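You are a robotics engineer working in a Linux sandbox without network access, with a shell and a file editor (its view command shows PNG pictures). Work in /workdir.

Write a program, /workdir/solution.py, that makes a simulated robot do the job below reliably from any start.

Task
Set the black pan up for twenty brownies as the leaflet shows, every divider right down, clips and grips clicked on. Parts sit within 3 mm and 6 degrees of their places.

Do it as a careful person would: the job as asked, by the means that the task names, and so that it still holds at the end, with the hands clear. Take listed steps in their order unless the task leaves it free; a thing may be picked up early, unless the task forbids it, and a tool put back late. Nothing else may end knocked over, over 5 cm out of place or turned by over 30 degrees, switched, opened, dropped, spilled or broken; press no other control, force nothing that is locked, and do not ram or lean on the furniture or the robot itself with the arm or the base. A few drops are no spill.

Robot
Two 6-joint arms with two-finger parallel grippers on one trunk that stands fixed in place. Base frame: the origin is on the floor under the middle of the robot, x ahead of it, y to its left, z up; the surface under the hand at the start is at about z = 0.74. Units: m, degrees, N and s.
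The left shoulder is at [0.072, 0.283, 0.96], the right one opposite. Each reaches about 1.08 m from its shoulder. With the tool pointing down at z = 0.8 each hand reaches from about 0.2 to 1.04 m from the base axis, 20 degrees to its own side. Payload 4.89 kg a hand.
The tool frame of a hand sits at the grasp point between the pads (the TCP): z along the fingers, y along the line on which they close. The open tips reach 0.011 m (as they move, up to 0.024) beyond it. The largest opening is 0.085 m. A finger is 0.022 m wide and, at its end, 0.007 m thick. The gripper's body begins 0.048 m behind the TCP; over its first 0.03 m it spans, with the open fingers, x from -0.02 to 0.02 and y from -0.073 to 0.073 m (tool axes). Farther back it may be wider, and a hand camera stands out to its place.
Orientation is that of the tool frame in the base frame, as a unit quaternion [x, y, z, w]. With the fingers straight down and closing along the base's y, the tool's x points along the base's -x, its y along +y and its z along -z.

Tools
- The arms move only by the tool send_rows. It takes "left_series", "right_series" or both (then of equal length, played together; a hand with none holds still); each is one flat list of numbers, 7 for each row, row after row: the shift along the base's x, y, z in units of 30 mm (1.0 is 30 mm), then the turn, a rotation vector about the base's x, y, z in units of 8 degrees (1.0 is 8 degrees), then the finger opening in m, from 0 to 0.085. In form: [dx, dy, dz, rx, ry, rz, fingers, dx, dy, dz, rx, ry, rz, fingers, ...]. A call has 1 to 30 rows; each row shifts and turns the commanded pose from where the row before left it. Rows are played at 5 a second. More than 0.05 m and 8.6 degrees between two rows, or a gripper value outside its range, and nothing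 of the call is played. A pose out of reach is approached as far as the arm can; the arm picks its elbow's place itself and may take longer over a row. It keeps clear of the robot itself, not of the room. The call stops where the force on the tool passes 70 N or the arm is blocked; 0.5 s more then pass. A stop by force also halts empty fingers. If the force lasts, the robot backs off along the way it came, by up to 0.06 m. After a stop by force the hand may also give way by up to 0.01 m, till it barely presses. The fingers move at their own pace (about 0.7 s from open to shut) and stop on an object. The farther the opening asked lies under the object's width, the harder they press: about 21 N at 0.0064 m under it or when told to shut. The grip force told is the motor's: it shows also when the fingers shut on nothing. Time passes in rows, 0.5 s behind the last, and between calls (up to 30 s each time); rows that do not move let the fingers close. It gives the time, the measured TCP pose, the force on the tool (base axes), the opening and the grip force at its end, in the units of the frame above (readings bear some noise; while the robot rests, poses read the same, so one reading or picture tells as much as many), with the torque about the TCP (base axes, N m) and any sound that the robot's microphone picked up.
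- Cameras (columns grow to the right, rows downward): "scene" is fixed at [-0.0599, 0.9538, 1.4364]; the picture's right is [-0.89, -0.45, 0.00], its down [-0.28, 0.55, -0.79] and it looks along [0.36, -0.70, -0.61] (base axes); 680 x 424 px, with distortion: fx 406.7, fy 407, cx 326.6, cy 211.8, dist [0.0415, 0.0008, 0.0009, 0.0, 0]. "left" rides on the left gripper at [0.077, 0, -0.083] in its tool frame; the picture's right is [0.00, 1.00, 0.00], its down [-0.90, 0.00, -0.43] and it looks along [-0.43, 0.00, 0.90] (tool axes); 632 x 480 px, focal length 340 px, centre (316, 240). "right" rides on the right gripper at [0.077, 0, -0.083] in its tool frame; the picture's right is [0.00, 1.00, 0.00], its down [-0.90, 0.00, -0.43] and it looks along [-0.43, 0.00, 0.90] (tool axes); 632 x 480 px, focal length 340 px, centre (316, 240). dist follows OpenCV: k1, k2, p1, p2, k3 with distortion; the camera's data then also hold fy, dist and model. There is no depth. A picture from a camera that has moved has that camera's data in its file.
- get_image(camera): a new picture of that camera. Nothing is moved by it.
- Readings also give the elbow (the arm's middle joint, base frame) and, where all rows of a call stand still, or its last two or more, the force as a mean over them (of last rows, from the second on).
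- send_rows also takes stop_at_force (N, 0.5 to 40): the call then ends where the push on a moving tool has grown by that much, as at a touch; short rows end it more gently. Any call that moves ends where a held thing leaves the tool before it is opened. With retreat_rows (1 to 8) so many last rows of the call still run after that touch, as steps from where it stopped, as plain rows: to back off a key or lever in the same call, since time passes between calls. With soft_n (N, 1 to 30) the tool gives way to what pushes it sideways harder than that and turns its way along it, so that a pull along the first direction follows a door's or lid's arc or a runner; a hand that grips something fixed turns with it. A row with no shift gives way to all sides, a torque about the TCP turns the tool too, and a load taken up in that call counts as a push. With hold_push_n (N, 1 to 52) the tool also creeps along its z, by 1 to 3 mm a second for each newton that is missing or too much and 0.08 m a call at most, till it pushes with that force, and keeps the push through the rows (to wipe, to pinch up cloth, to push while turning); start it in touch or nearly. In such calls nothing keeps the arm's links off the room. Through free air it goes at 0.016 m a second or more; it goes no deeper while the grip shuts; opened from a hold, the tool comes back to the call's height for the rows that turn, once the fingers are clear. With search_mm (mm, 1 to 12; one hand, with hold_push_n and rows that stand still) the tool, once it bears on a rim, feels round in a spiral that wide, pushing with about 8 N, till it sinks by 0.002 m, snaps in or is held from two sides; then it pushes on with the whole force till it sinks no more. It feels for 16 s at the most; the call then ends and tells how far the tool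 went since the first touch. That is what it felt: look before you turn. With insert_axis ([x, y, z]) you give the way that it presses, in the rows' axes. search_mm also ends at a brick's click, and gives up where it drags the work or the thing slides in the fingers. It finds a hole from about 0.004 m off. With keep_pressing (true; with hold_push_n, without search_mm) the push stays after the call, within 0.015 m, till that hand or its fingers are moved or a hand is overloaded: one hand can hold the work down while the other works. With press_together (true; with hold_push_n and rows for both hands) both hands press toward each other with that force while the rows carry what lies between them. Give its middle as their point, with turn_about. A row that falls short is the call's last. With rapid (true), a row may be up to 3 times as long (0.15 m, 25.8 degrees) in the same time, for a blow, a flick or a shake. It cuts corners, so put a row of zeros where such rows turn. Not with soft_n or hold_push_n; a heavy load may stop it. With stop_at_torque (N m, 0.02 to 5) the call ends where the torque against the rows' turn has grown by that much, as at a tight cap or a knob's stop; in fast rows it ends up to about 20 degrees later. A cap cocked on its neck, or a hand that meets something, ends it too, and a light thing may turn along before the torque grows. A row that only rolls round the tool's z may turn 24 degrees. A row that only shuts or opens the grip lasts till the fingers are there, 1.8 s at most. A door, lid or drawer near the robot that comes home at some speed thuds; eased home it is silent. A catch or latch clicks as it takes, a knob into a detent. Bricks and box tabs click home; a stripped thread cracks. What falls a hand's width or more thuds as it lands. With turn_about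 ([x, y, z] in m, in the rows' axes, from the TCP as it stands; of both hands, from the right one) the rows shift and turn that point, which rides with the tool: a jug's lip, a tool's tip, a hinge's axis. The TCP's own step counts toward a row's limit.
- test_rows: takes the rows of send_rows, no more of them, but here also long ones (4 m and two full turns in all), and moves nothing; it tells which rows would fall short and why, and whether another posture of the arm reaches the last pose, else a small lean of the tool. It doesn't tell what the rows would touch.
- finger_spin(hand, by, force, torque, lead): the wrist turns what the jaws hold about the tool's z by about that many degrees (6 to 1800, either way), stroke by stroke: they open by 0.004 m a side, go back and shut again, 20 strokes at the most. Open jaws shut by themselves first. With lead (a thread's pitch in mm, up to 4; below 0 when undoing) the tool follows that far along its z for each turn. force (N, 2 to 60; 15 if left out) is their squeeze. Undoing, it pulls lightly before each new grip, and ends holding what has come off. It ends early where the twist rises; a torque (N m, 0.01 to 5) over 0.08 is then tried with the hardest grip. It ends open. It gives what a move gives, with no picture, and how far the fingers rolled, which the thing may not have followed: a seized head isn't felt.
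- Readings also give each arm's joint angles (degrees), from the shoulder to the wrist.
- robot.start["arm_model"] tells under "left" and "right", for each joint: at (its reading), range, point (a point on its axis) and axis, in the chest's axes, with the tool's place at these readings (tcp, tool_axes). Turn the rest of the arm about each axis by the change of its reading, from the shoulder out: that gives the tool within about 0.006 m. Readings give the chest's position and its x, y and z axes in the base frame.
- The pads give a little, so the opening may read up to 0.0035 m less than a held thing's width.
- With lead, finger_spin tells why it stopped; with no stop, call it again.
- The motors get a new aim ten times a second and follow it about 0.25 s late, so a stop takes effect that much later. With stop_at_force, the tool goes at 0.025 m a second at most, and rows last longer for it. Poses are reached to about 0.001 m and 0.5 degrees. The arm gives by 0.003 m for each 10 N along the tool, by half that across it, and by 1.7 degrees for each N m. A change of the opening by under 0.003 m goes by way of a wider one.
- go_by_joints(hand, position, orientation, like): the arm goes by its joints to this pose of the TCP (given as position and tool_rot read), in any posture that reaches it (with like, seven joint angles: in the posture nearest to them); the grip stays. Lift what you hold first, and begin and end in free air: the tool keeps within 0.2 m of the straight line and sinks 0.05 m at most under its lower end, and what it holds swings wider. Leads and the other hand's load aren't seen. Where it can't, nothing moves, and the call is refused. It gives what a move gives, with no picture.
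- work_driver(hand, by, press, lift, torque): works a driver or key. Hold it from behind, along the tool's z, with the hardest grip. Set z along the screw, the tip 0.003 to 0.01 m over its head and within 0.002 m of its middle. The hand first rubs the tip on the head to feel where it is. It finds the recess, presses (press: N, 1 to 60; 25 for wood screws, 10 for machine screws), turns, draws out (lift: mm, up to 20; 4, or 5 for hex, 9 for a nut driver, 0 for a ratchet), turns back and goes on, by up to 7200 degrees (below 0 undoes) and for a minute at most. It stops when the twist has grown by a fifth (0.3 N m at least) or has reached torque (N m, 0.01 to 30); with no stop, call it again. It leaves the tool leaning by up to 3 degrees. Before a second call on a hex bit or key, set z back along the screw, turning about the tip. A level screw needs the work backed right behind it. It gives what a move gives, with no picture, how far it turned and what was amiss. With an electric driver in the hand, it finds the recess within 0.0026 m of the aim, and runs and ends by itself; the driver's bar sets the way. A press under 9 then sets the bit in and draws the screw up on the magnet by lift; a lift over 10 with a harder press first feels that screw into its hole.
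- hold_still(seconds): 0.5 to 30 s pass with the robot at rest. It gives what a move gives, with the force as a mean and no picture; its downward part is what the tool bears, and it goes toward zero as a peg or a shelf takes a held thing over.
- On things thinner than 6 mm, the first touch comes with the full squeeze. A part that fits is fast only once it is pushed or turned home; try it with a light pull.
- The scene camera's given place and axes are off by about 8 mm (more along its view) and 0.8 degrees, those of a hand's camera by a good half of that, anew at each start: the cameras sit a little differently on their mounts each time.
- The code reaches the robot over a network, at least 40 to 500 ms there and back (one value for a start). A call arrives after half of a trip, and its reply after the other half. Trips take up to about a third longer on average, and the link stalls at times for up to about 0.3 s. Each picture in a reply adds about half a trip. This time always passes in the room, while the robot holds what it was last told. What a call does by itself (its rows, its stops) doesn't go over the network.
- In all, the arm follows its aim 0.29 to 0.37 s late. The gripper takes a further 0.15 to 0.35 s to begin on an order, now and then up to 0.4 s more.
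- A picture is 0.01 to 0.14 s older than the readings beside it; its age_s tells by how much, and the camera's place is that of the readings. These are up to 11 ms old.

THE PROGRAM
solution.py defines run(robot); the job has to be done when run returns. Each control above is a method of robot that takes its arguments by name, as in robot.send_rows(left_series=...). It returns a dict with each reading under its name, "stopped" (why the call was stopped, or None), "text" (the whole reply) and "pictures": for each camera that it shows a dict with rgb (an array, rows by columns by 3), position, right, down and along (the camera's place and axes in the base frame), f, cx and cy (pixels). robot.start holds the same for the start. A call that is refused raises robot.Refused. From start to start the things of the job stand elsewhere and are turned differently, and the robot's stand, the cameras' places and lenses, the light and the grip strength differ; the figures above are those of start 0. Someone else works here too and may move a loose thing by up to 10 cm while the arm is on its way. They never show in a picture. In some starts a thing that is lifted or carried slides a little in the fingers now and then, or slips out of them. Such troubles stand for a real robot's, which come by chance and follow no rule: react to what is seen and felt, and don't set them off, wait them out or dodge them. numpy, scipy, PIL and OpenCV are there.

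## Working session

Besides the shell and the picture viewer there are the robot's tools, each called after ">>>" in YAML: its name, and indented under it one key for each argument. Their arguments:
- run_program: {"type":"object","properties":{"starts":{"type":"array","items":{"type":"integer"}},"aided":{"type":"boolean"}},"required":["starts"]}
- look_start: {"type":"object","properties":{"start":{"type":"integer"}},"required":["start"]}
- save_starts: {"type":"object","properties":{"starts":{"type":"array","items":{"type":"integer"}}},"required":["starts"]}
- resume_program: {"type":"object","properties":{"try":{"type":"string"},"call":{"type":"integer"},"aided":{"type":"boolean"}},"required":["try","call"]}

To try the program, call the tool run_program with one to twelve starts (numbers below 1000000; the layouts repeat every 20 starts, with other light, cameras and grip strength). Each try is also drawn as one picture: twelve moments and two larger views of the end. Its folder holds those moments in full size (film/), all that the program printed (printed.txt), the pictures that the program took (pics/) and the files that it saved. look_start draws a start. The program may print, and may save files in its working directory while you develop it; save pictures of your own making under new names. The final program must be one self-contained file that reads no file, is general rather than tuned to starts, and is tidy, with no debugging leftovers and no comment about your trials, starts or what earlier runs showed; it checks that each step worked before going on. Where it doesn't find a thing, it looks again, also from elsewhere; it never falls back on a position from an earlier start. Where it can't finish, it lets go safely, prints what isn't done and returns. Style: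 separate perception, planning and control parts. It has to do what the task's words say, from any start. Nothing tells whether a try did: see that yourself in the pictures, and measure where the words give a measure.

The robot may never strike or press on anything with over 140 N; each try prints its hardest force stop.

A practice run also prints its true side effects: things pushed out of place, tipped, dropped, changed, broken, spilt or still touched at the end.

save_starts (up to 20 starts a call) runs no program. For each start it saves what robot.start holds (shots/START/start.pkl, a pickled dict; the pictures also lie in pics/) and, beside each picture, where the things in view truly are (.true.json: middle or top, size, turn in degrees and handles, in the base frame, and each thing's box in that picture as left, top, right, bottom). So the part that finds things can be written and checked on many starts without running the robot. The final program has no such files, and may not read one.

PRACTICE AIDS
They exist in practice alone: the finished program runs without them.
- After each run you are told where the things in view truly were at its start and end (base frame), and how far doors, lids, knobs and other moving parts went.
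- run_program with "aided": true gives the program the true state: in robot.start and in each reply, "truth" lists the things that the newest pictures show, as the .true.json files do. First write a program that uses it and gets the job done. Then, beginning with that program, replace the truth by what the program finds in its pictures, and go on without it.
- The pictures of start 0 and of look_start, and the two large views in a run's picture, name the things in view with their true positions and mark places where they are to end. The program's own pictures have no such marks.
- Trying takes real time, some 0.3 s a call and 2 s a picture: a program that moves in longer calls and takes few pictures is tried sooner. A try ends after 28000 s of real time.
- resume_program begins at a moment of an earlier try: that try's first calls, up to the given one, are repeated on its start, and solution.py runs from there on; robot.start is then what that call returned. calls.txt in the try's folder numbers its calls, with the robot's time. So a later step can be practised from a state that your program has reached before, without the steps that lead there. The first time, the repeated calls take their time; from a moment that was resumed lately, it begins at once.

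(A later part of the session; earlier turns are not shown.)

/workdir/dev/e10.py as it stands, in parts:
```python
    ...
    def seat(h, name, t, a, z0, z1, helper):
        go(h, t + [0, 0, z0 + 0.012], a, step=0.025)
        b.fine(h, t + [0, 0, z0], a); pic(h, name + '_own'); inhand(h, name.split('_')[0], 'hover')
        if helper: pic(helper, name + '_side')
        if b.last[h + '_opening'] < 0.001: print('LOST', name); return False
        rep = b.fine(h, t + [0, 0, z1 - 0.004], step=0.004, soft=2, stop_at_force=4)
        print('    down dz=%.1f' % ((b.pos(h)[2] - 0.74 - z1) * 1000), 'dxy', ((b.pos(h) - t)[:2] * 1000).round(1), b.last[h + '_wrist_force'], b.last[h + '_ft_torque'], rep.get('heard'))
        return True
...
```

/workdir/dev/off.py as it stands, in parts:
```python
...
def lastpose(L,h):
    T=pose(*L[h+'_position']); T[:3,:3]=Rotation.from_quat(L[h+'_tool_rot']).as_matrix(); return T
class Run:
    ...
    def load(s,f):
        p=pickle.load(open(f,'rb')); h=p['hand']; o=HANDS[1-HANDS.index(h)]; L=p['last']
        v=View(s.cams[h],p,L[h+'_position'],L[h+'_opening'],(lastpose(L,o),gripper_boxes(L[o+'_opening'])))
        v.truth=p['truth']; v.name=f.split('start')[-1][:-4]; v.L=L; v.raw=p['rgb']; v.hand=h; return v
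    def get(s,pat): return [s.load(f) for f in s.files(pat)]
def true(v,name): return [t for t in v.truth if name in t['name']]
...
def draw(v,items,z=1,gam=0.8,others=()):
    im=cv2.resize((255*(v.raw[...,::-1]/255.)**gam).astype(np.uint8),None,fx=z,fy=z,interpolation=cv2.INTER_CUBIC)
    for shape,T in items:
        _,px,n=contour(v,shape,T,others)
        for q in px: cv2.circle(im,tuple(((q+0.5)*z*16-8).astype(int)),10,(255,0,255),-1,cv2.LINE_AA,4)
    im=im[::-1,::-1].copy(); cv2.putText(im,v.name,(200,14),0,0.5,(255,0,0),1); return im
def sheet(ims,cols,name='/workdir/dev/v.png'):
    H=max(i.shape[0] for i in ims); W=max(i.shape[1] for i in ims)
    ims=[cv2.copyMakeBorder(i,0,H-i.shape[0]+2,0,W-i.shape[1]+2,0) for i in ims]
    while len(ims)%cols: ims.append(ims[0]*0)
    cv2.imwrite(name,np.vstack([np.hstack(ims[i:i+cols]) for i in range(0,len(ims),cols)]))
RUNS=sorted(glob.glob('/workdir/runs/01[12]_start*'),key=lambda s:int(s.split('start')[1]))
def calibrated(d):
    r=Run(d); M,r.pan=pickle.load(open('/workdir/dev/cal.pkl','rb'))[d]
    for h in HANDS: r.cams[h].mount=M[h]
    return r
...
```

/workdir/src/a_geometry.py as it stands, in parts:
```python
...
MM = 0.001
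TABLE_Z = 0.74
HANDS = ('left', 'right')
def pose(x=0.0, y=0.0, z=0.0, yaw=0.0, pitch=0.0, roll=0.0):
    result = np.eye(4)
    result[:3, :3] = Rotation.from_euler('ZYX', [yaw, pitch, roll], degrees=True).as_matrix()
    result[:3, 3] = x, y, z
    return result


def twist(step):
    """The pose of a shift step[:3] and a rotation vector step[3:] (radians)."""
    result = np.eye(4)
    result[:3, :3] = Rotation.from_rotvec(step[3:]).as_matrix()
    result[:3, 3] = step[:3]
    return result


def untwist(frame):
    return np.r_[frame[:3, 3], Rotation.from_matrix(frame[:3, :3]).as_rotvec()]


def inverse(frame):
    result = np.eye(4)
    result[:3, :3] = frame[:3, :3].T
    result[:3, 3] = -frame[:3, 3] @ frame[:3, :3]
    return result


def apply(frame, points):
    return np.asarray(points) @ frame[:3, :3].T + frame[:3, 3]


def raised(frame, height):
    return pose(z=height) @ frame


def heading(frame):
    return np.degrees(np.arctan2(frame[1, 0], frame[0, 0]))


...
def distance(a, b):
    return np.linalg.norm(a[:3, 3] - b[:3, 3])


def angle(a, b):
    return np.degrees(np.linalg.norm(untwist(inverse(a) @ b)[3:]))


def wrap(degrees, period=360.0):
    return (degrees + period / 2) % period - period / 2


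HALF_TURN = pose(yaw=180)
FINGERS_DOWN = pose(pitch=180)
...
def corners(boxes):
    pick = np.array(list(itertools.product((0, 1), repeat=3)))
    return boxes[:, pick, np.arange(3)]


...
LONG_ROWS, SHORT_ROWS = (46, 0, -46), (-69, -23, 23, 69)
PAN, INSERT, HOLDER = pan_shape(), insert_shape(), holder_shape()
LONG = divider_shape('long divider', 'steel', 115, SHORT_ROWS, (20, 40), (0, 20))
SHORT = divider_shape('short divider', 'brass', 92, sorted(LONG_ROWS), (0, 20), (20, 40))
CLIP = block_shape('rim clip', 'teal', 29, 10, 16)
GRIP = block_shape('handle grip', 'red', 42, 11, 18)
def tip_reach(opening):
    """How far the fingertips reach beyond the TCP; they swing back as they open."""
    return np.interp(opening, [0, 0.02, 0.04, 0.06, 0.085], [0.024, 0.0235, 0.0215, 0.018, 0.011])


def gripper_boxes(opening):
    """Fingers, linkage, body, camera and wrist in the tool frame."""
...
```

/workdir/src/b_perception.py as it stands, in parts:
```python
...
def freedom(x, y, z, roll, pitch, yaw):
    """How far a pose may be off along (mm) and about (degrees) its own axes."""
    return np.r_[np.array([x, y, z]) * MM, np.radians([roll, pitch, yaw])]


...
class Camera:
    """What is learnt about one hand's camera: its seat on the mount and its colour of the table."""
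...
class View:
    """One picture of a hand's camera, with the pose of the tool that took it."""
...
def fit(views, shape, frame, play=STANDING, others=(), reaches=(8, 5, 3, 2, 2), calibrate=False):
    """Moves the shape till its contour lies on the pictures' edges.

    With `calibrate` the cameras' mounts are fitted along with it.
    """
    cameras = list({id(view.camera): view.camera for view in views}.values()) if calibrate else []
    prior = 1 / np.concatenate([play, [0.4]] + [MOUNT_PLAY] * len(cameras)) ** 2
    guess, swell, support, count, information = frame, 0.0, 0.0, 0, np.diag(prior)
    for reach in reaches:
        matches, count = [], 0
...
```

View /workdir/dev/v.png

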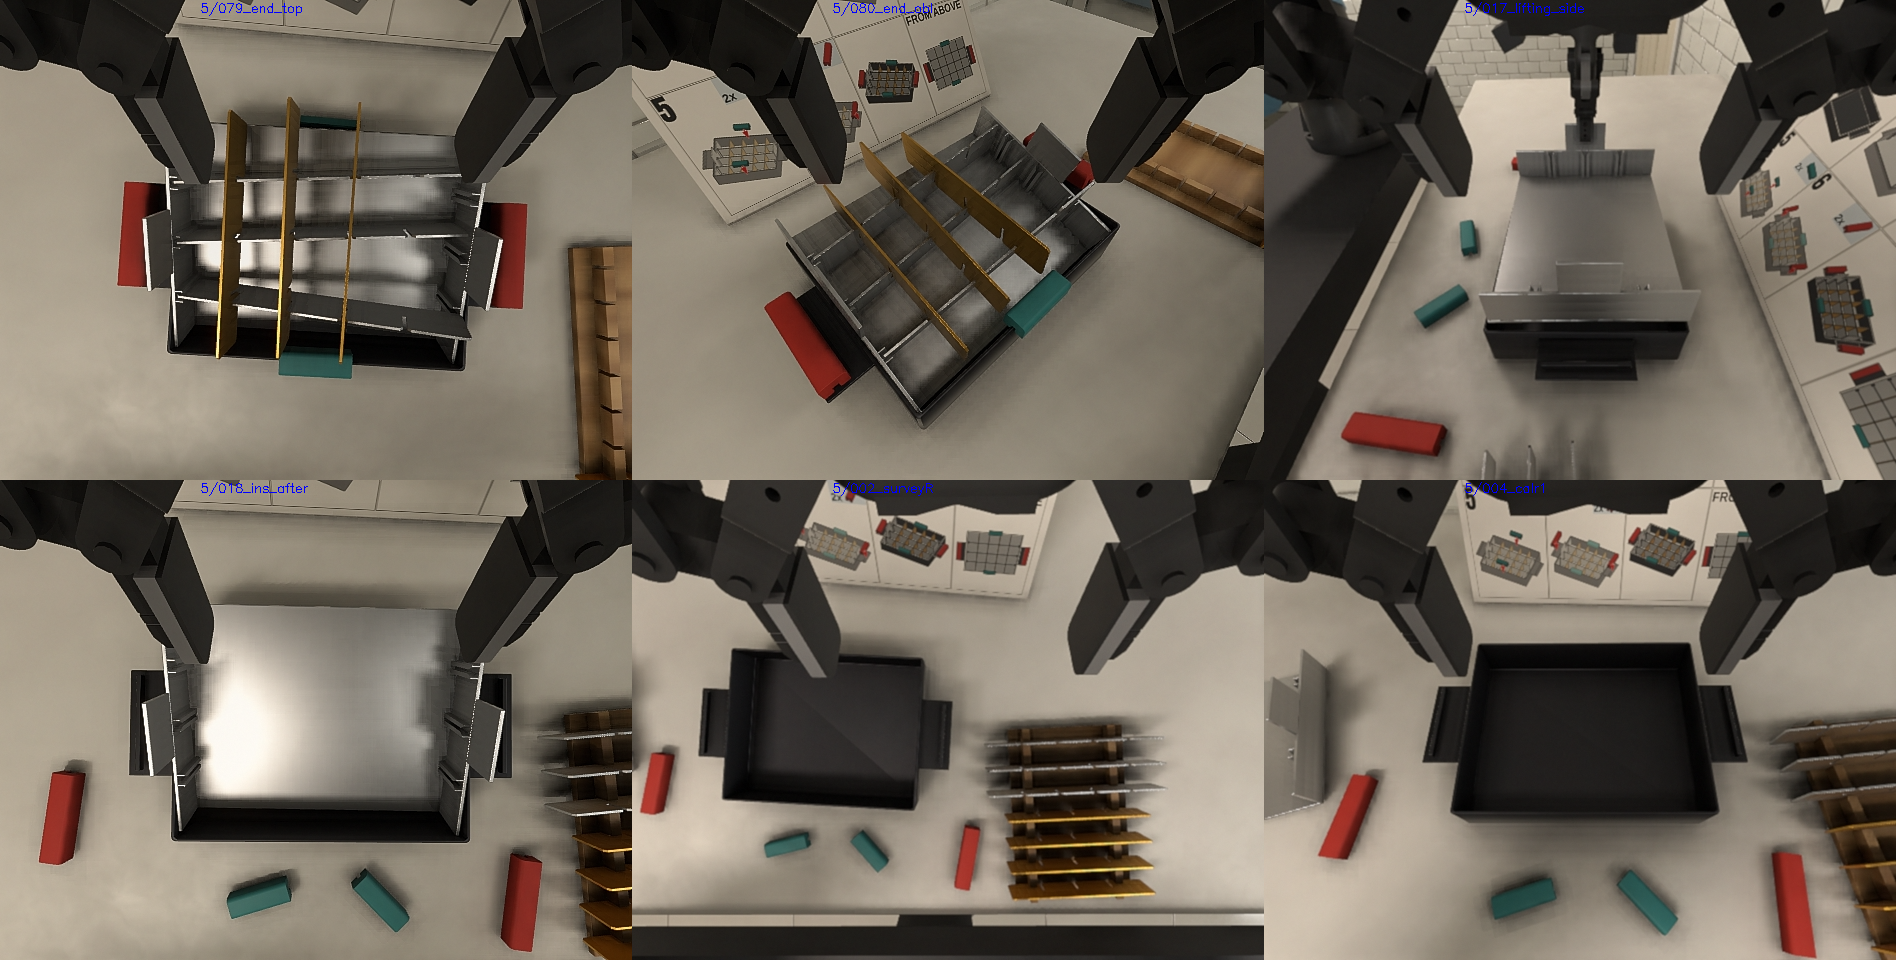

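```bash
cd /workdir && grep -n -A9 "== short -3" runs/012_start5/printed.txt | cut -c1-330; grep -h "^SHORT" runs/012_start*/printed.txt | cut -c1-260 | head -30; python3 - <<'E'
import pickle,pprint
s=pickle.load(open('/workdir/shots/0/start.pkl','rb'))
pprint.pprint(s['arm_model'],width=200,compact=True)
E
```

```text
53:== short -3
54-    at t=238 rel [-23.3  -0.4  43.5] yaw 0.0 tilt 0 [0.748, 0.788] op 0.0181 0.0 F [0.6, -0.1, 0.0] T [0.01, 0.02, -0.01]
55-    lifted t=243 rel [-22.6  -1.9 132.6] yaw 0.0 tilt 0 [0.748, 0.788] op 0.0 25.9 F [0.2, 0.0, 1.1] T [0.02, -0.03, 0.02]
56-    hover t=249 rel [-23.6  47.6  20.1] yaw -1.0 tilt 3 [0.807, 0.85] op 0.0 25.9 F [0.2, -0.2, 0.4] T [0.02, 0.0, -0.02]
57-LOST short
58-    after t=251 rel [-23.1  46.6  73.3] yaw -1.0 tilt 3 [0.807, 0.85] op 0.0 25.3 F [-0.4, 0.5, 0.0] T [0.01, 0.01, 0.0]
59-== rim 0
60-    at t=269 rel [-0.  -0.4 18.9] yaw 0.0 tilt 0 [0.74, 0.756] op 0.0403 0.1 F [0.0, 0.6, -0.8] T [0.03, -0.01, -0.05]
61-    lifted t=272 rel [-1.  -0.2 19.6] yaw -1.0 tilt 0 [0.85, 0.866] op 0.0197 31.5 F [-0.5, 0.3, 0.2] T [-0.02, 0.0, 0.04]
62-SHORT right [0.5421 0.12   0.844 ] [-93.0, 0, 0] [0.5435 0.1224 0.8554] 1.4 []
SHORT right [0.431 0.423 0.877] [6.0, 0, 0] [0.429  0.4156 0.8786] 2.6 []
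SHORT right [0.431 0.423 0.877] None [0.4301 0.4208 0.8547] 0.4 []
SHORT right [0.313 0.342 0.877] [-5.0, 0, 0] [0.3352 0.3001 0.879 ] 19.4 []
SHORT right [0.313 0.342 0.807] None [0.3354 0.3    0.8784] 0.2 []
SHORT right [0.313 0.342 0.877] None [0.3352 0.3014 0.9886] 0.2 []
SHORT left [0.5569 0.2436 0.899 ] [2.0, 0, -1.1] [0.5542 0.676  0.8987] 37.7 ['stopped in row 2 (left hand): the held thing left the tool; the commanded pose is now the measured one']
SHORT right [0.607  0.1276 0.902 ] [92.0, 0, 0] [ 0.6719 -0.1907  0.9014] 7.7 ['stopped in row 1 (right hand): the held thing left the tool; the commanded pose is now the measured one']
SHORT right [ 0.4928 -0.0176  0.902 ] None [ 0.493  -0.0195  0.9025] 2.0 []
SHORT left [0.4198 0.0517 0.877 ] [-91.0, 0, 0] [ 0.3208 -0.0379  0.8774] 55.6 ['stopped in row 2 (left hand): the held thing left the tool; the commanded pose is now the measured one']
SHORT right [0.4727 0.1225 0.902 ] None [0.4735 0.124  0.9039] 2.0 []
SHORT left [0.5409 0.2787 0.899 ] [1.0, 0, -1.1] [0.5487 0.3136 0.8994] 6.4 ['stopped in row 13 (left hand): the held thing left the tool; the commanded pose is now the measured one']
SHORT right [0.318 0.319 0.877] [-2.0, 0, 0] [0.3353 0.2847 0.8792] 6.3 []
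SHORT right [0.307 0.295 0.877] [-32.0, 0, 0] [0.3356 0.2844 0.8793] 23.7 []
SHORT right [0.307 0.295 0.807] None [0.3356 0.2844 0.8794] 0.0 []
SHORT right [0.307 0.295 0.877] None [0.3346 0.284  0.988 ] 0.0 []
SHORT right [0.4889 0.1236 0.902 ] None [0.4885 0.1226 0.9042] 2.3 []
SHORT right [0.5421 0.12   0.844 ] [-93.0, 0, 0] [0.5435 0.1224 0.8554] 1.4 []
SHORT left [0.4566 0.3403 0.899 ] [9.0, 0, -1.1] [0.4821 0.6133 0.8983] 29.0 ['stopped in row 7 (left hand): the held thing left the tool; the commanded pose is now the measured one']
SHORT left [0.42, 0.62, 1.05] [0, 0, 0] [0.4185 0.6203 1.0571] 0.6 []
SHORT right [0.259 0.251 0.877] [60.0, 0, 0] [0.2715 0.1847 0.8955] 6.3 ['stops so far: 1', 'stopped in row 21 (left hand): the arm was blocked (arm near the other arm); the commanded pose is now the measured one']
SHORT right [0.259 0.251 0.807] None [0.2645 0.2204 0.8455] 0.2 ['stops so far: 1']
SHORT right [0.259 0.251 0.877] None [0.261  0.2487 0.8287] 0.2 ['stops so far: 1']
SHORT right [0.277 0.401 0.877] [-25.0, 0, 0] [0.2917 0.3712 0.8782] 8.7 ['stops so far: 1']
SHORT right [0.277 0.401 0.807] None [0.2918 0.3719 0.8764] 0.2 ['stops so far: 1']
SHORT right [0.277 0.401 0.877] None [0.2899 0.374  0.9807] 0.1 ['stops so far: 1']
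SHORT right [0.4194 0.118  0.902 ] [-7.0, 0, 0] [ 0.4282 -0.1124  0.9031] 66.3 ['heard: thud', 'stopped in row 7 (right hand): the held thing left the tool; the commanded pose is now the measured one']
SHORT right [0.251 0.21  0.877] [-50.0, 0, 0] [0.2619 0.1697 0.8878] 3.9 []
SHORT right [0.251 0.21  0.807] None [0.2622 0.1693 0.887 ] 0.1 []
SHORT right [0.251 0.21  0.877] None [0.2617 0.1705 0.886 ] 0.0 []
SHORT right [0.246 0.302 0.877] [19.0, 0, 0] [0.3045 0.2159 0.8836] 65.9 []
{'left': {'at': [-5.11, 11.89, 0.0, 98.85, 110.76, 89.98, -5.1],
          'axis': [[0.0, 0.0, -1.0], [-0.0891, 0.996, 0.0], [0.0, 0.0, 0.0], [-0.0891, 0.996, 0.0], [0.0891, -0.996, 0.0], [0.996, 0.0891, 0.0003], [-0.0003, 0.0003, 1.0]],
          'point': [[0.06, 0.42, 0.0], [0.0723, 0.2825, 0.0], [0.0723, 0.2825, 0.0], [0.1479, 0.4208, 0.4159], [0.513, 0.4535, 0.277], [0.5243, 0.327, 0.277], [0.6239, 0.3359, 0.1771]],
          'range': [[-170.0, 170.0], [-95.0, 112.0], [0.0, 0.0], [2.0, 164.0], [-66.0, 273.0], [-170.0, 170.0], [-175.0, 175.0]],
          'slides': [False, False, False, False, False, False, False],
          'tcp': [0.624, 0.3358, 0.035],
          'tool_axes': [[-1.0, -0.0002, -0.0003], [-0.0002, 1.0, -0.0003], [0.0003, -0.0003, -1.0]]},
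 'right': {'at': [10.27, 1.3, 0.0, 98.8, 100.08, 89.94, 10.25],
           'axis': [[0.0, 0.0, 1.0], [-0.1783, 0.984, 0.0], [0.0, 0.0, 0.0], [-0.1783, 0.984, 0.0], [0.1783, -0.984, 0.0], [-0.984, -0.1783, 0.0005], [-0.0007, 0.001, -1.0]],
           'point': [[0.06, -0.42, 0.0], [0.0354, -0.2842, 0.0], [0.0354, -0.2842, 0.0], [0.0682, -0.4114, 0.4249], [0.448, -0.3426, 0.3561], [0.4253, -0.2176, 0.3561], [0.5237, -0.1997, 0.2561]],
           'range': [[-170.0, 170.0], [-95.0, 112.0], [0.0, 0.0], [2.0, 164.0], [-66.0, 273.0], [-170.0, 170.0], [-175.0, 175.0]],
           'slides': [False, False, False, False, False, False, False],
           'tcp': [0.5236, -0.1995, 0.114],
           'tool_axes': [[-1.0, -0.0004, 0.0007], [-0.0004, 1.0, 0.001], [-0.0007, 0.001, -1.0]]}}
```

```bash
cd /workdir && cat > dev/t5.py <<'E'
exec(open('/workdir/dev/off.py').read())
def tp(t,h):
    # pose from truth, ignoring tilt
    return pose(t['centre'][0],t['centre'][1],t['centre'][2]-h/2,t['yaw'])
PLAY=freedom(4,0.3,6,0.3,4,0.3)
ims=[]
for d in RUNS:
    r=calibrated(d); print(d[-7:],end=' ')
    for v in r.get('lifting_side'):
        t=true(v,'insert')
        if not t or v.L['left_opening']<0.001: continue
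        T=lastpose(v.L,'left'); G=T@inverse(pose(-0.1175,0,0.079,yaw=90)@FINGERS_DOWN)
        f=fit([v],INSERT,G,freedom(1,4,6,3,2,0.5),reaches=(6,4,3,2,2)); fp=fit([v],PAN,r.pan,others=[(INSERT,f.pose)],reaches=(3,2,2))
        e=untwist(inverse(G)@f.pose); print('ins',e[:3]*1000,np.degrees(e[3:]),'%.2f'%f.support,f.count,'pan',untwist(inverse(r.pan)@fp.pose)[[0,1,5]]*[1000,1000,57],'%.2f'%fp.support,end=' | ')
    for v in r.get('ins_after'):
        t=true(v,'insert')[0]; G=r.pan@pose(z=0.007); f=fit([v],INSERT,G,freedom(2,2,0.01,0.01,0.01,1),others=[(PAN,r.pan)],reaches=(4,3,2,2))
        print('in pan',untwist(inverse(G)@f.pose)[[0,1,5]]*[1000,1000,57],'%.2f'%f.support,f.count,t['tilt'],t['foot_top_z'][0])
        I=f.pose
    for v in r.get('long_side'):
        if v.L['right_opening']<0.001: continue
        T=lastpose(v.L,'right'); G=T@inverse(pose(0,0,0.044)@FINGERS_DOWN)
        t=min(true(v,'long'),key=lambda t:np.linalg.norm(apply(G,[0,0,0.02])-t['centre']))
        oth=[(PAN,r.pan),(INSERT,I)]
        F=[fit([v],LONG,G@pose(z=-dz),PLAY,others=oth,reaches=(4,3,2,2)) for dz in (0,0.004,0.008)]
        f=max(F,key=lambda f:f.support); e=untwist(inverse(G)@f.pose)
        print('     long',e[[0,2]]*1000,'%.1f'%np.degrees(e[4]),[round(float(x.support),2) for x in F],f.count,'true',(apply(inverse(G),t['centre'])-[0,0,0.02])[[0,2]]*1000,t['tilt'])
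        if len(ims)<6 and d[-1] in '4679' : 
            ims.append(draw(v,[(LONG,f.pose)],z=2,others=oth)[250:750,300:950])
sheet(ims,3)
E
python3 dev/t5.py
```

```text
_start1 ins [-0.68 -0.92 -1.47] [0.22 0.74 0.06] 0.96 295 pan [0.3  0.3  0.09] 1.00 | in pan [ 1.1  -0.24  0.11] 1.00 227 0 0.747
     long [1.1  0.88] 0.1 [0.98, 0.99, 0.94] 105 true [ 0.25 -0.1 ] 0
     long [ 0.2  -3.97] 0.1 [0.7, 0.96, 0.75] 98 true [-0.44 -0.9 ] 0
     long [0.08 0.26] 0.3 [1.0, 1.0, 0.99] 79 true [-0.18 -0.7 ] 0
_start2 in pan [ 1.27 -1.86 -0.03] 0.14 176 0 0.74
     long [ 1.75 -0.79] 0.4 [0.69, 0.66, 0.66] 106 true [0.54 0.8 ] 0
     long [ 1.09 -0.71] 0.3 [0.98, 0.97, 0.98] 97 true [-0.33  0.7 ] 0
     long [0.23 0.53] -0.4 [0.71, 0.7, 0.67] 79 true [-0.96 -0.7 ] 0
_start3 in pan [ 0.39 -0.13  0.22] 0.10 233 0 0.74
     long [ 0.11 -0.97] -0.7 [0.95, 0.96, 0.86] 74 true [-0.09 -0.6 ] 0
     long [-0.46 -0.53] -0.5 [1.0, 1.0, 1.0] 76 true [-0.88  0.2 ] 0
     long [-0.15 -8.25] -0.3 [0.78, 0.74, 0.82] 40 true [1.15 0.6 ] 0
_start4 ins [-0.65  0.37 -2.15] [0.36 0.11 0.07] 0.97 292 pan [-0.1   0.34  0.03] 0.93 | in pan [ 0.34 -0.55  0.22] 0.98 206 0 0.747
     long [1.52 0.59] -0.4 [1.0, 0.99, 0.97] 108 true [0.25 0.2 ] 0
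     long [ 1.82 -6.44] -0.7 [0.8, 0.74, 0.83] 100 true [ 1.49 -1.5 ] 0
     long [ 1.65 -1.15] 0.3 [0.99, 1.0, 1.0] 81 true [-0.26  0.8 ] 0
_start5 ins [-0.8   1.29 -1.41] [0.39 1.1  0.1 ] 0.98 294 pan [0.29 0.12 0.06] 0.98 | in pan [0.73 0.65 0.43] 0.20 196 16 0.747
     long [ 0.38 -4.21] -3.3 [0.93, 0.95, 0.96] 103 true [0.64 0.69] 7
     long [ 0.66 -1.66] 1.3 [0.96, 0.96, 0.96] 82 true [ 0.65 -0.2 ] 1
     long [ 1.92 -2.53] 0.1 [0.97, 1.0, 1.0] 81 true [ 0.71 -0.6 ] 0
_start6 ins [-1.07  0.09 -0.82] [ 0.02  0.27 -0.17] 0.99 293 pan [-0.03  0.26  0.09] 1.00 | in pan [-0.71 -0.3  -0.35] 1.00 216 0 0.747
     long [1.35 0.95] -0.3 [0.96, 0.94, 0.94] 103 true [ 1.02 -0.19] 0
     long [0.66 0.32] -0.2 [0.95, 0.93, 0.67] 93 true [-0.29 -0.  ] 0
     long [ 1.03 -2.06] 0.1 [0.99, 0.99, 0.98] 81 true [-0.12 -0.3 ] 0
_start7 ins [-0.92  0.37 -1.92] [-0.01  0.62  0.02] 0.94 292 pan [-0.03  0.09  0.06] 1.00 | in pan [ 0.26 -0.2   0.11] 1.00 234 0 0.747
     long [1.19 2.28] -0.1 [1.0, 0.97, 0.94] 103 true [0.26 1.2 ] 0
     long [ 0.64 -4.02] -0.3 [0.67, 0.71, 0.56] 99 true [-0.52  0.2 ] 0
     long [ 1.75 -0.57] 0.3 [0.96, 0.96, 0.96] 81 true [ 0.05 -0.3 ] 1
_start8 in pan [ 0.8  -0.96  0.11] 0.16 197 0 0.74
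     long [ 1.4  -0.25] -0.1 [0.95, 0.92, 0.91] 106 true [0.  0.1] 0
     long [ 1.68 -0.43] -0.2 [0.99, 0.96, 0.96] 96 true [1.33 0.2 ] 0
     long [-0.12 -3.17] -0.1 [0.89, 0.89, 0.81] 79 true [ 0.24 -3.3 ] 0
_start9 ins [-0.49 -0.4  -2.05] [0.38 0.35 0.03] 0.99 293 pan [ 0.45 -0.71  0.04] 0.99 | in pan [ 0.58 -1.01  0.13] 1.00 178 0 0.747
     long [ 0.73 -4.8 ] 0.1 [0.89, 0.89, 0.95] 111 true [ 0.49 -4.6 ] 0
     long [1.09 1.55] -0.1 [0.64, 0.52, 0.61] 95 true [0.09 0.3 ] 0
     long [ 1.04 -1.42] 0.1 [0.97, 0.97, 0.96] 80 true [-0.13  0.2 ] 0
start10 ins [-0.72  1.51 -3.17] [ 0.25  0.28 -0.1 ] 0.97 293 pan [0.14 0.01 0.05] 1.00 | in pan [ 0.36 -1.18  0.02] 0.99 174 0 0.747
     long [ 0.76 -1.09] 0.2 [0.95, 0.97, 0.98] 110 true [0.1 0.3] 0
     long [ 1.48 -4.79] -0.2 [0.61, 0.85, 0.68] 100 true [1.63 0.21] 0
     long [1.06 0.37] -0.1 [1.0, 0.99, 1.0] 80 true [ 0.78 -0.39] 0
start11 ins [-0.78 -1.13 -1.99] [-0.17  1.06  0.03] 1.00 291 pan [ 0.22 -0.1  -0.06] 0.90 | in pan [-0.35 -0.17  0.18] 0.99 234 0 0.747
     long [ 1.72 -1.71] 0.1 [0.94, 0.95, 0.95] 111 true [ 0.33 -0.3 ] 0
     long [0.53 1.76] 0.3 [0.68, 0.57, 0.5] 95 true [0.53 0.4 ] 0
     long [-0.71  1.94] 0.3 [0.99, 0.97, 0.97] 78 true [0.3 0.7] 0
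start12 in pan [-1.2  -1.92 -0.58] 0.11 174 0 0.74
     long [1.26 0.27] 0.1 [0.83, 0.82, 0.82] 95 true [ 1.14 -1.2 ] 0
     long [0.75 0.41] -0.2 [1.0, 1.0, 1.0] 79 true [-0.31 -0.2 ] 0
start13 ins [-0.63  0.2  -2.32] [-0.01  0.25  0.03] 0.98 293 pan [ 0.15 -0.14 -0.  ] 0.99 | in pan [ 0.47 -0.31 -0.14] 0.94 236 0 0.747
     long [0.97 1.51] -0.1 [1.0, 0.99, 0.94] 102 true [0.6 0.3] 0
     long [ 1.12 -1.05] 0.6 [0.99, 0.99, 0.93] 96 true [-0.1 -0. ] 0
     long [-0.33 -0.07] 0.4 [1.0, 1.0, 0.98] 79 true [-0.91 -0.8 ] 0
start14 ins [-1.04  0.63 -1.17] [-0.25  1.23 -0.03] 0.99 294 pan [ 0.03 -0.32 -0.05] 1.00 | in pan [ 0.17 -1.06 -0.26] 1.00 177 0 0.747
     long [ 1.62 -1.05] -0.8 [0.99, 0.99, 0.97] 109 true [1.25 0.1 ] 0
     long [ 0.04 -1.71] 0.9 [0.99, 0.86, 1.0] 98 true [-0.03 -0.1 ] 0
     long [0.67 0.36] -0.1 [1.0, 1.0, 1.0] 80 true [ 0.24 -0.3 ] 0
```

View /workdir/dev/v.png

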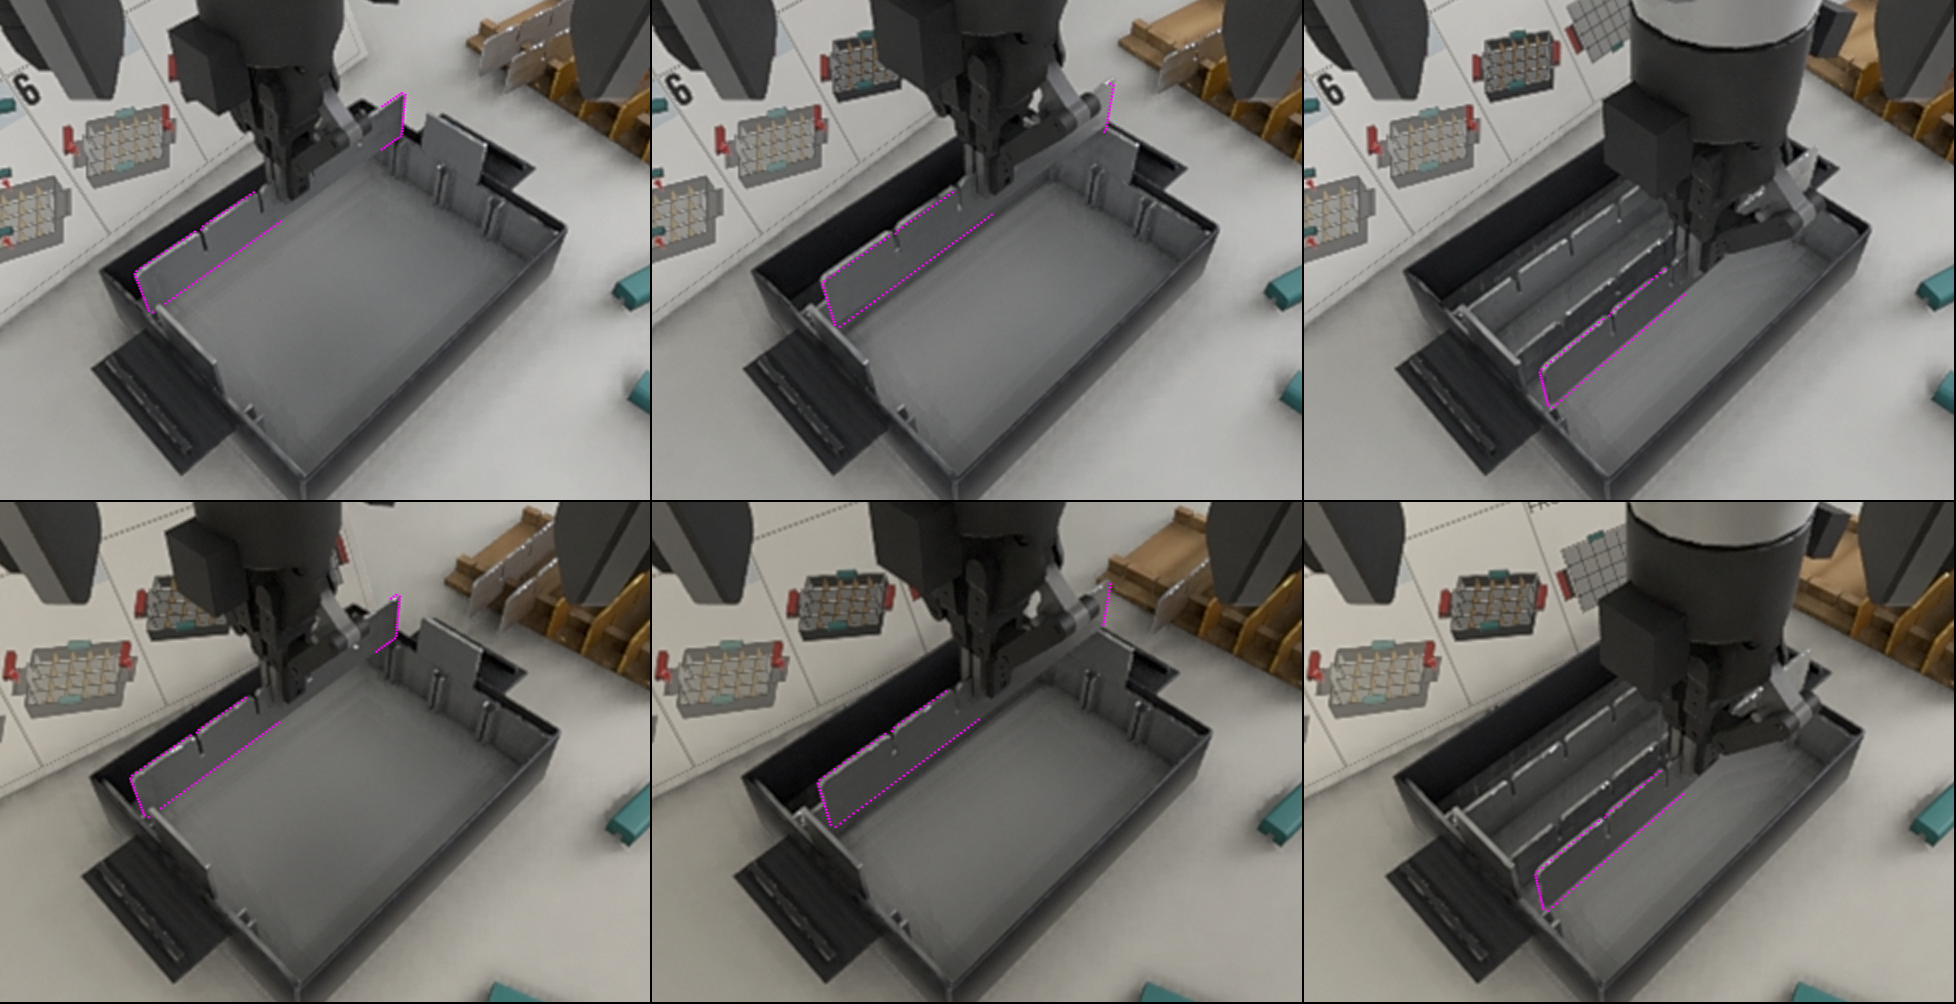

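```bash
cd /workdir && cat >> src/a_geometry.py <<'E'


def gap(boxes, frame, other_boxes, other_frame):
    """At least how far two sets of boxes are apart; below zero they overlap by that much."""
    ours, theirs = frame[:3, :3].T, other_frame[:3, :3].T
    axes = np.vstack([ours, theirs, np.cross(ours[:, None], theirs[None]).reshape(-1, 3)])
    lengths = np.linalg.norm(axes, axis=1)
    axes = axes[lengths > 0.01] / lengths[lengths > 0.01, None]

    def spans(which, where):
        return apply(where, which.mean(1)) @ axes.T, (which[:, 1] - which[:, 0]) / 2 @ np.abs(axes @ where[:3, :3]).T

    (middles, halves), (other_middles, other_halves) = spans(boxes, frame), spans(other_boxes, other_frame)
    return (np.abs(middles[:, None] - other_middles) - halves[:, None] - other_halves).max(2).min()


def nearest_turn(frame, like):
    """All things here look the same after half a turn; gives the pose that is nearer to `like`."""
    return min(frame, frame @ HALF_TURN, key=lambda variant: angle(variant, like))


class Thing:
    """A thing in the room. `on` is the thing that it sits in and moves with; a lost one has to be looked for."""

    def __init__(self, shape):
        self.shape, self.pose, self.on, self.lost = shape, None, None, True

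    @property
    def middle(self):
        return apply(self.pose, self.shape.middle)


class World:
    """Where the things are believed to be."""

    def __init__(self):
        self.things = [Thing(shape) for shape in [PAN, HOLDER, INSERT] + [LONG] * 3 + [SHORT] * 4 + [CLIP, GRIP] * 2]
        self.pan, self.holder, self.insert = self.things[:3]

    def put(self, thing, frame):
        for other in self.things:
            if other.on is thing:
                self.put(other, frame @ inverse(thing.pose) @ other.pose)
        thing.pose, thing.lost = frame, False

    def others(self, *without):
        return [(thing.shape, thing.pose) for thing in self.things if thing not in without and not thing.lost]

    def clearance(self, boxes, frame, *without):
        """At least how far the boxes are from the table and the things, up to 5 cm."""
        points = apply(frame, corners(boxes).reshape(-1, 3))
        low, high, result = points.min(0), points.max(0), min(0.05, points[:, 2].min() - TABLE_Z)
        for shape, where in self.others(*without):
            theirs = apply(where, shape.corners)
            if max((theirs.min(0) - high).max(), (low - theirs.max(0)).max()) < result:
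                result = min(result, gap(boxes, frame, shape.boxes, where))
        return result
E
cat > src/c_planning.py <<'E'


# ======================================================================================
# Planning
# ======================================================================================

SIDE = {'left': 1, 'right': -1}
WRIST_TURN = 160
APPROACH = 0.04


class Seat:
    """Where a part belongs in its base. `lip` is how far above that it first meets its guides."""

    def __init__(self, shape, base, x, y, z, yaw, lip):
        self.shape, self.base, self.lip = shape, base, lip * MM
        self.frame = pose(x * MM, y * MM, z * MM, yaw)
        self.part = None

    @property
    def pose(self):
        return self.base.pose @ self.frame


def leaflet_steps(world):
    """The seats in the order in which the leaflet fills them."""
    return ([Seat(INSERT, world.pan, 0, 0, 7, 0, 49.2)]
            + [Seat(LONG, world.insert, 0, y, 3, 0, 39 if y else 77) for y in LONG_ROWS]
            + [Seat(SHORT, world.insert, x, 0, 3, 90, 40) for x in SHORT_ROWS]
            + [Seat(CLIP, world.pan, 0, side * 96.2, 51, 0, 6) for side in (1, -1)]
            + [Seat(GRIP, world.pan, side * 152.4, 0, 48, 90, 8) for side in (1, -1)])


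def holder_slots():
    return [pose(0, k * 33 * MM, 8 * MM) for k in range(-3, 4)]


def attitude(hand, frame):
    """The tool's lean from straight down (about x and y), the arm's bearing, and the wrist's turn from it."""
    axis = np.cross([0, 0, -1], frame[:3, 2])
    lean = axis / max(np.linalg.norm(axis), 1e-9) * np.arccos(np.clip(-frame[2, 2], -1, 1))
    yaw = heading(twist(np.r_[0, 0, 0, -lean]) @ frame @ FINGERS_DOWN)
    x, y = apply(frame, [0, 0, -0.242])[:2] - (0.06, 0.42 * SIDE[hand])
    bearing = np.degrees(np.arctan2(y, x) + SIDE[hand] * np.arcsin(min(1, 0.134 / np.hypot(x, y))))
    return np.r_[np.degrees(lean[:2]), bearing, wrap(yaw - bearing)]


def between(hand, start, goal, stride, swing=7.5):
    """Tool poses from start to goal in even steps, turning the way round that the wrist allows."""
    first, last = (attitude(hand, frame) @ [[1, 0, 0], [0, 1, 0], [0, 0, 1], [0, 0, 1]] for frame in (start, goal))
    count = int(np.ceil(max(distance(start, goal) / stride, np.linalg.norm(last - first) / swing, 1)))
    frames = []
    for share in np.linspace(0, 1, count + 1):
        lean_x, lean_y, yaw = first + (last - first) * share
        frames.append(twist(np.radians([0, 0, 0, lean_x, lean_y, 0])) @ pose(yaw=yaw) @ FINGERS_DOWN)
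        frames[-1][:3, 3] = start[:3, 3] + (goal[:3, 3] - start[:3, 3]) * share
    return frames


def strain(hand, frame):
    """How awkward a tool pose is for a hand: about 0 is easy, infinity is beyond its wrist."""
    lean_x, lean_y, _, turn = attitude(hand, frame)
    if abs(turn) > WRIST_TURN:
        return np.inf
    return (turn / WRIST_TURN) ** 2 + (np.hypot(lean_x, lean_y) / 30) ** 2 + 3 * (0.2 - SIDE[hand] * frame[1, 3])


def parking(hand):
    return pose(0.42, 0.6 * SIDE[hand], 1.05) @ FINGERS_DOWN


def viewpoint(target, yaw, slant, reach):
    """The tool pose whose camera looks at the target along the heading `yaw`, `slant` off the vertical."""
    frame = pose(yaw=yaw, pitch=CAMERA_TILT - slant) @ FINGERS_DOWN
    eye = frame @ CAMERA_IN_TOOL
    frame[:3, 3] = target - eye[:3, 2] * reach - eye[:3, 3]
    return frame


def route(world, hand, start, goal, opening, load=None):
    """Waypoints to the goal: straight if that is free, else up, across at the lowest free height, and down."""
    fingers, carried = gripper_boxes(opening), [load.part] if load else []

    def room(frame):
        result = world.clearance(fingers, frame, *carried)
        return min(result, world.clearance(load.part.shape.boxes, frame @ load.pose, *carried)) if load else result

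    def free(first, last, margin):
        return all(room(frame) > margin for frame in between(hand, first, last, 0.02, 10))

    if free(start, goal, 0.025):
        return [goal]
    for level in np.arange(min(start[2, 3], goal[2, 3]), 1.15, 0.01):
        up, over = (raised(frame, max(0, level - frame[2, 3])) for frame in (start, goal))
        if free(up, over, 0.015 if load else 0.025):
            break
    return [frame for frame, end in ((up, start), (over, goal)) if distance(frame, end) > MM] + [goal]


class Grasp:
    """A tool pose in a part's frame. `roll` is how far round the part's length it comes from the top."""

    def __init__(self, frame, width, opening, roll, cost):
        self.frame, self.width, self.opening, self.roll, self.cost = frame, width, opening, roll, cost

    def squared(self, in_hand):
        """The pose of the part in the hand once the pads have centred it and turned it flat."""
        return twist(untwist(in_hand @ self.frame) * [1, 0, 1, 0, 1, 0]) @ inverse(self.frame)


class Load:
    """A part in a hand, with its pose in the tool frame."""

    def __init__(self, part, grasp, in_hand):
        self.part, self.grasp, self.pose = part, grasp, in_hand

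    def tool_at(self, part_pose):
        return part_pose @ inverse(self.pose)


def grasps(shape):
    """All the ways to take hold of a shape."""
    size = shape.high - shape.low
    if shape is INSERT:
        sites = [(pose(side * 117.5 * MM, 0, size[2], yaw=90), 3 * MM, 38 * MM, 0, 0) for side in (1, -1)]
    else:
        sites = []
        for roll, offset in itertools.product((0, 90, 180, 270), np.array([0, 0.2, -0.2, 0.35, -0.35]) * size[0]):
            width, height = size[[2, 1] if roll % 180 else [1, 2]]
            top = pose(*shape.middle) @ pose(roll=roll) @ pose(offset, 0, height / 2)
            sites.append((top, width, height, roll, 12 * abs(offset) / size[0]))
    deepest = {INSERT: 25 * MM, SHORT: 17.5 * MM}.get(shape, 20 * MM)
    result = []
    for (top, width, height, roll, cost), lean, flip, (spare, tight) in itertools.product(
            sites, (0, 15, -15, 30, -30), (0, 180), ((18 * MM, 0), (7 * MM, 2))):
        depth = min(deepest, height - min(3 * MM, 0.15 * height) - 11 * MM * abs(np.sin(np.radians(lean))))
        if depth > min(7 * MM, 0.8 * height):
            frame = top @ pose(z=-depth, yaw=flip, pitch=lean) @ FINGERS_DOWN @ pose(z=-tip_reach(width))
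            result.append(Grasp(frame, width, width + spare, roll, cost + tight))
    return result


def fingers_fit(world, part, tool, grasp, opening):
    """Whether the hand has room at the tool pose and on its way there."""
    return all(world.clearance(gripper_boxes(width), tool @ pose(z=-back), part) > -0.5 * MM
               for width, back in ((grasp.width, 0), (opening, 0), (opening, APPROACH / 2), (opening, APPROACH)))


def pick_choices(world, part):
    """(cost, hand, grasp) for each way in which the part can be taken where it lies."""
    choices = []
    for grasp in grasps(part.shape):
        tool = part.pose @ grasp.frame
        if tool[2, 2] < -0.6 and fingers_fit(world, part, tool, grasp, grasp.opening):
            choices += [(grasp.cost + strain(hand, tool), hand, grasp) for hand in HANDS]
    return sorted((choice for choice in choices if np.isfinite(choice[0])), key=lambda choice: choice[0])


def seat_choices(hand, grasp, tool, seat):
    """(cost, turn) for each way round in which a part, so held, can go into its seat."""
    choices = []
    for turn in (np.eye(4), HALF_TURN):
        there = seat.pose @ turn @ grasp.frame
        choices.append((strain(hand, there) + angle(tool, there) / 180, turn))
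    return sorted((choice for choice in choices if np.isfinite(choice[0])), key=lambda choice: choice[0])


def tipped(home, shape, end, height, shift, degrees):
    """A pose above `home`, shifted toward one end (+1 or -1) and with the other end tipped up."""
    corner = pose(x=end * shape.high[0])
    return home @ pose(end * shift, 0, height) @ corner @ pose(pitch=end * degrees) @ inverse(corner)
E
cat > src/d_control.py <<'E'


# ======================================================================================
# Control
# ======================================================================================

WIDE_OPEN = 0.085


class Setback(Exception):
    """A step didn't work; the job looks again and retries."""


class Arm:
    """One arm with its gripper and camera. `readings` is shared with the other arm."""

    def __init__(self, robot, hand, readings, world):
        self.robot, self.hand, self.readings, self.world = robot, hand, readings, world
        self.camera, self.other, self.load = Camera(), None, None
        self.asked = min(WIDE_OPEN, self.opening)
        self.sounds = ''

    @property
    def pose(self):
        frame = pose(*self.readings[self.hand + '_position'])
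        frame[:3, :3] = Rotation.from_quat(self.readings[self.hand + '_tool_rot']).as_matrix()
        return frame

    @property
    def opening(self):
        return self.readings[self.hand + '_opening']

    def _rows(self, frames):
        return [[*(after[:3, 3] - before[:3, 3]) / 0.03, *np.degrees(untwist(after @ inverse(before))[3:]) / 8, self.asked]
                for before, after in zip(frames, frames[1:])]

    def _series(self, rows):
        return {self.hand + '_series': [float(value) for row in rows for value in row]}

    def _send(self, rows, **options):
        """Plays the rows and tells whether they were stopped."""
        stopped = None
        while rows and not stopped:
            reply = self.robot.send_rows(**self._series(rows[:30]), **options)
            self.readings.update(reply)
            self.sounds += str(reply.get('heard') or '')
            stopped, rows = reply['stopped'], rows[30:]
        if self.load:
            part = self.load.part
            self.world.put(part, self.pose @ self.load.pose)
            if self.opening < self.load.grasp.width * 0.45 or 'left the tool' in (stopped or ''):
                self.load, part.lost = None, True
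                raise Setback(f'the {part.shape.name} slipped out of the fingers')
        return bool(stopped)

    def reaches(self, *goals):
        """Whether the tool can pass through these poses, one after the other."""
        stops = [self.pose, *goals]
        rows = [row for start, goal in zip(stops, stops[1:]) for row in self._rows(between(self.hand, start, goal, 0.4, 70))]
        try:
            return 'fall short' not in self.robot.test_rows(**self._series(rows))['text']
        except self.robot.Refused:
            return False

    def move(self, goal, stride=0.03, still=0):
        """Goes straight to the goal through free air."""
        self._send(self._rows(between(self.hand, self.pose, goal, stride) + [goal] * still))
        if distance(self.pose, goal) > 0.012 or angle(self.pose, goal) > 4:
            raise Setback(f'the {self.hand} hand fell short of its goal')

    def travel(self, goal, still=0):
        """Goes to the goal round whatever is in the way."""
        *way, _ = route(self.world, self.hand, self.pose, goal, max(self.asked, self.opening), self.load)
        for frame in way:
            self.move(frame, 0.025 if self.load else 0.035)
        self.move(goal, 0.025 if self.load else 0.035, still)

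    def settle(self, goal):
        """Closes in on a near goal till the readings agree with it."""
        for _ in range(4):
            if distance(self.pose, goal) < 0.5 * MM and angle(self.pose, goal) < 0.2:
                return
            self._send(self._rows(between(self.hand, self.pose, goal, 5 * MM, 1.5) + [goal]), soft_n=30)

    def feel(self, goal, force, stride=4 * MM, give=30):
        """Goes slowly toward the goal, giving way sideways above `give`. Tells whether a touch stopped it."""
        return self._send(self._rows(between(self.hand, self.pose, goal, stride, 1.5)), stop_at_force=force, soft_n=give)

    def grip(self, opening):
        self.asked = float(opening)
        self._send(self._rows([self.pose] * 2))

    def let_go(self):
        """Opens the fingers a little and draws them off the part."""
        load, self.load = self.load, None
        self.grip(load.grasp.width + 0.01)
        self.move(self.pose @ pose(z=-APPROACH), 0.015)

    def look(self):
        reply = self.robot.get_image(camera=self.hand)
        self.readings.update(reply)
        return View(self.camera, reply['pictures'][self.hand], self.pose[:3, 3], self.opening,
                    (self.other.pose, gripper_boxes(self.other.opening)))
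E
```

```text
(no output)
```

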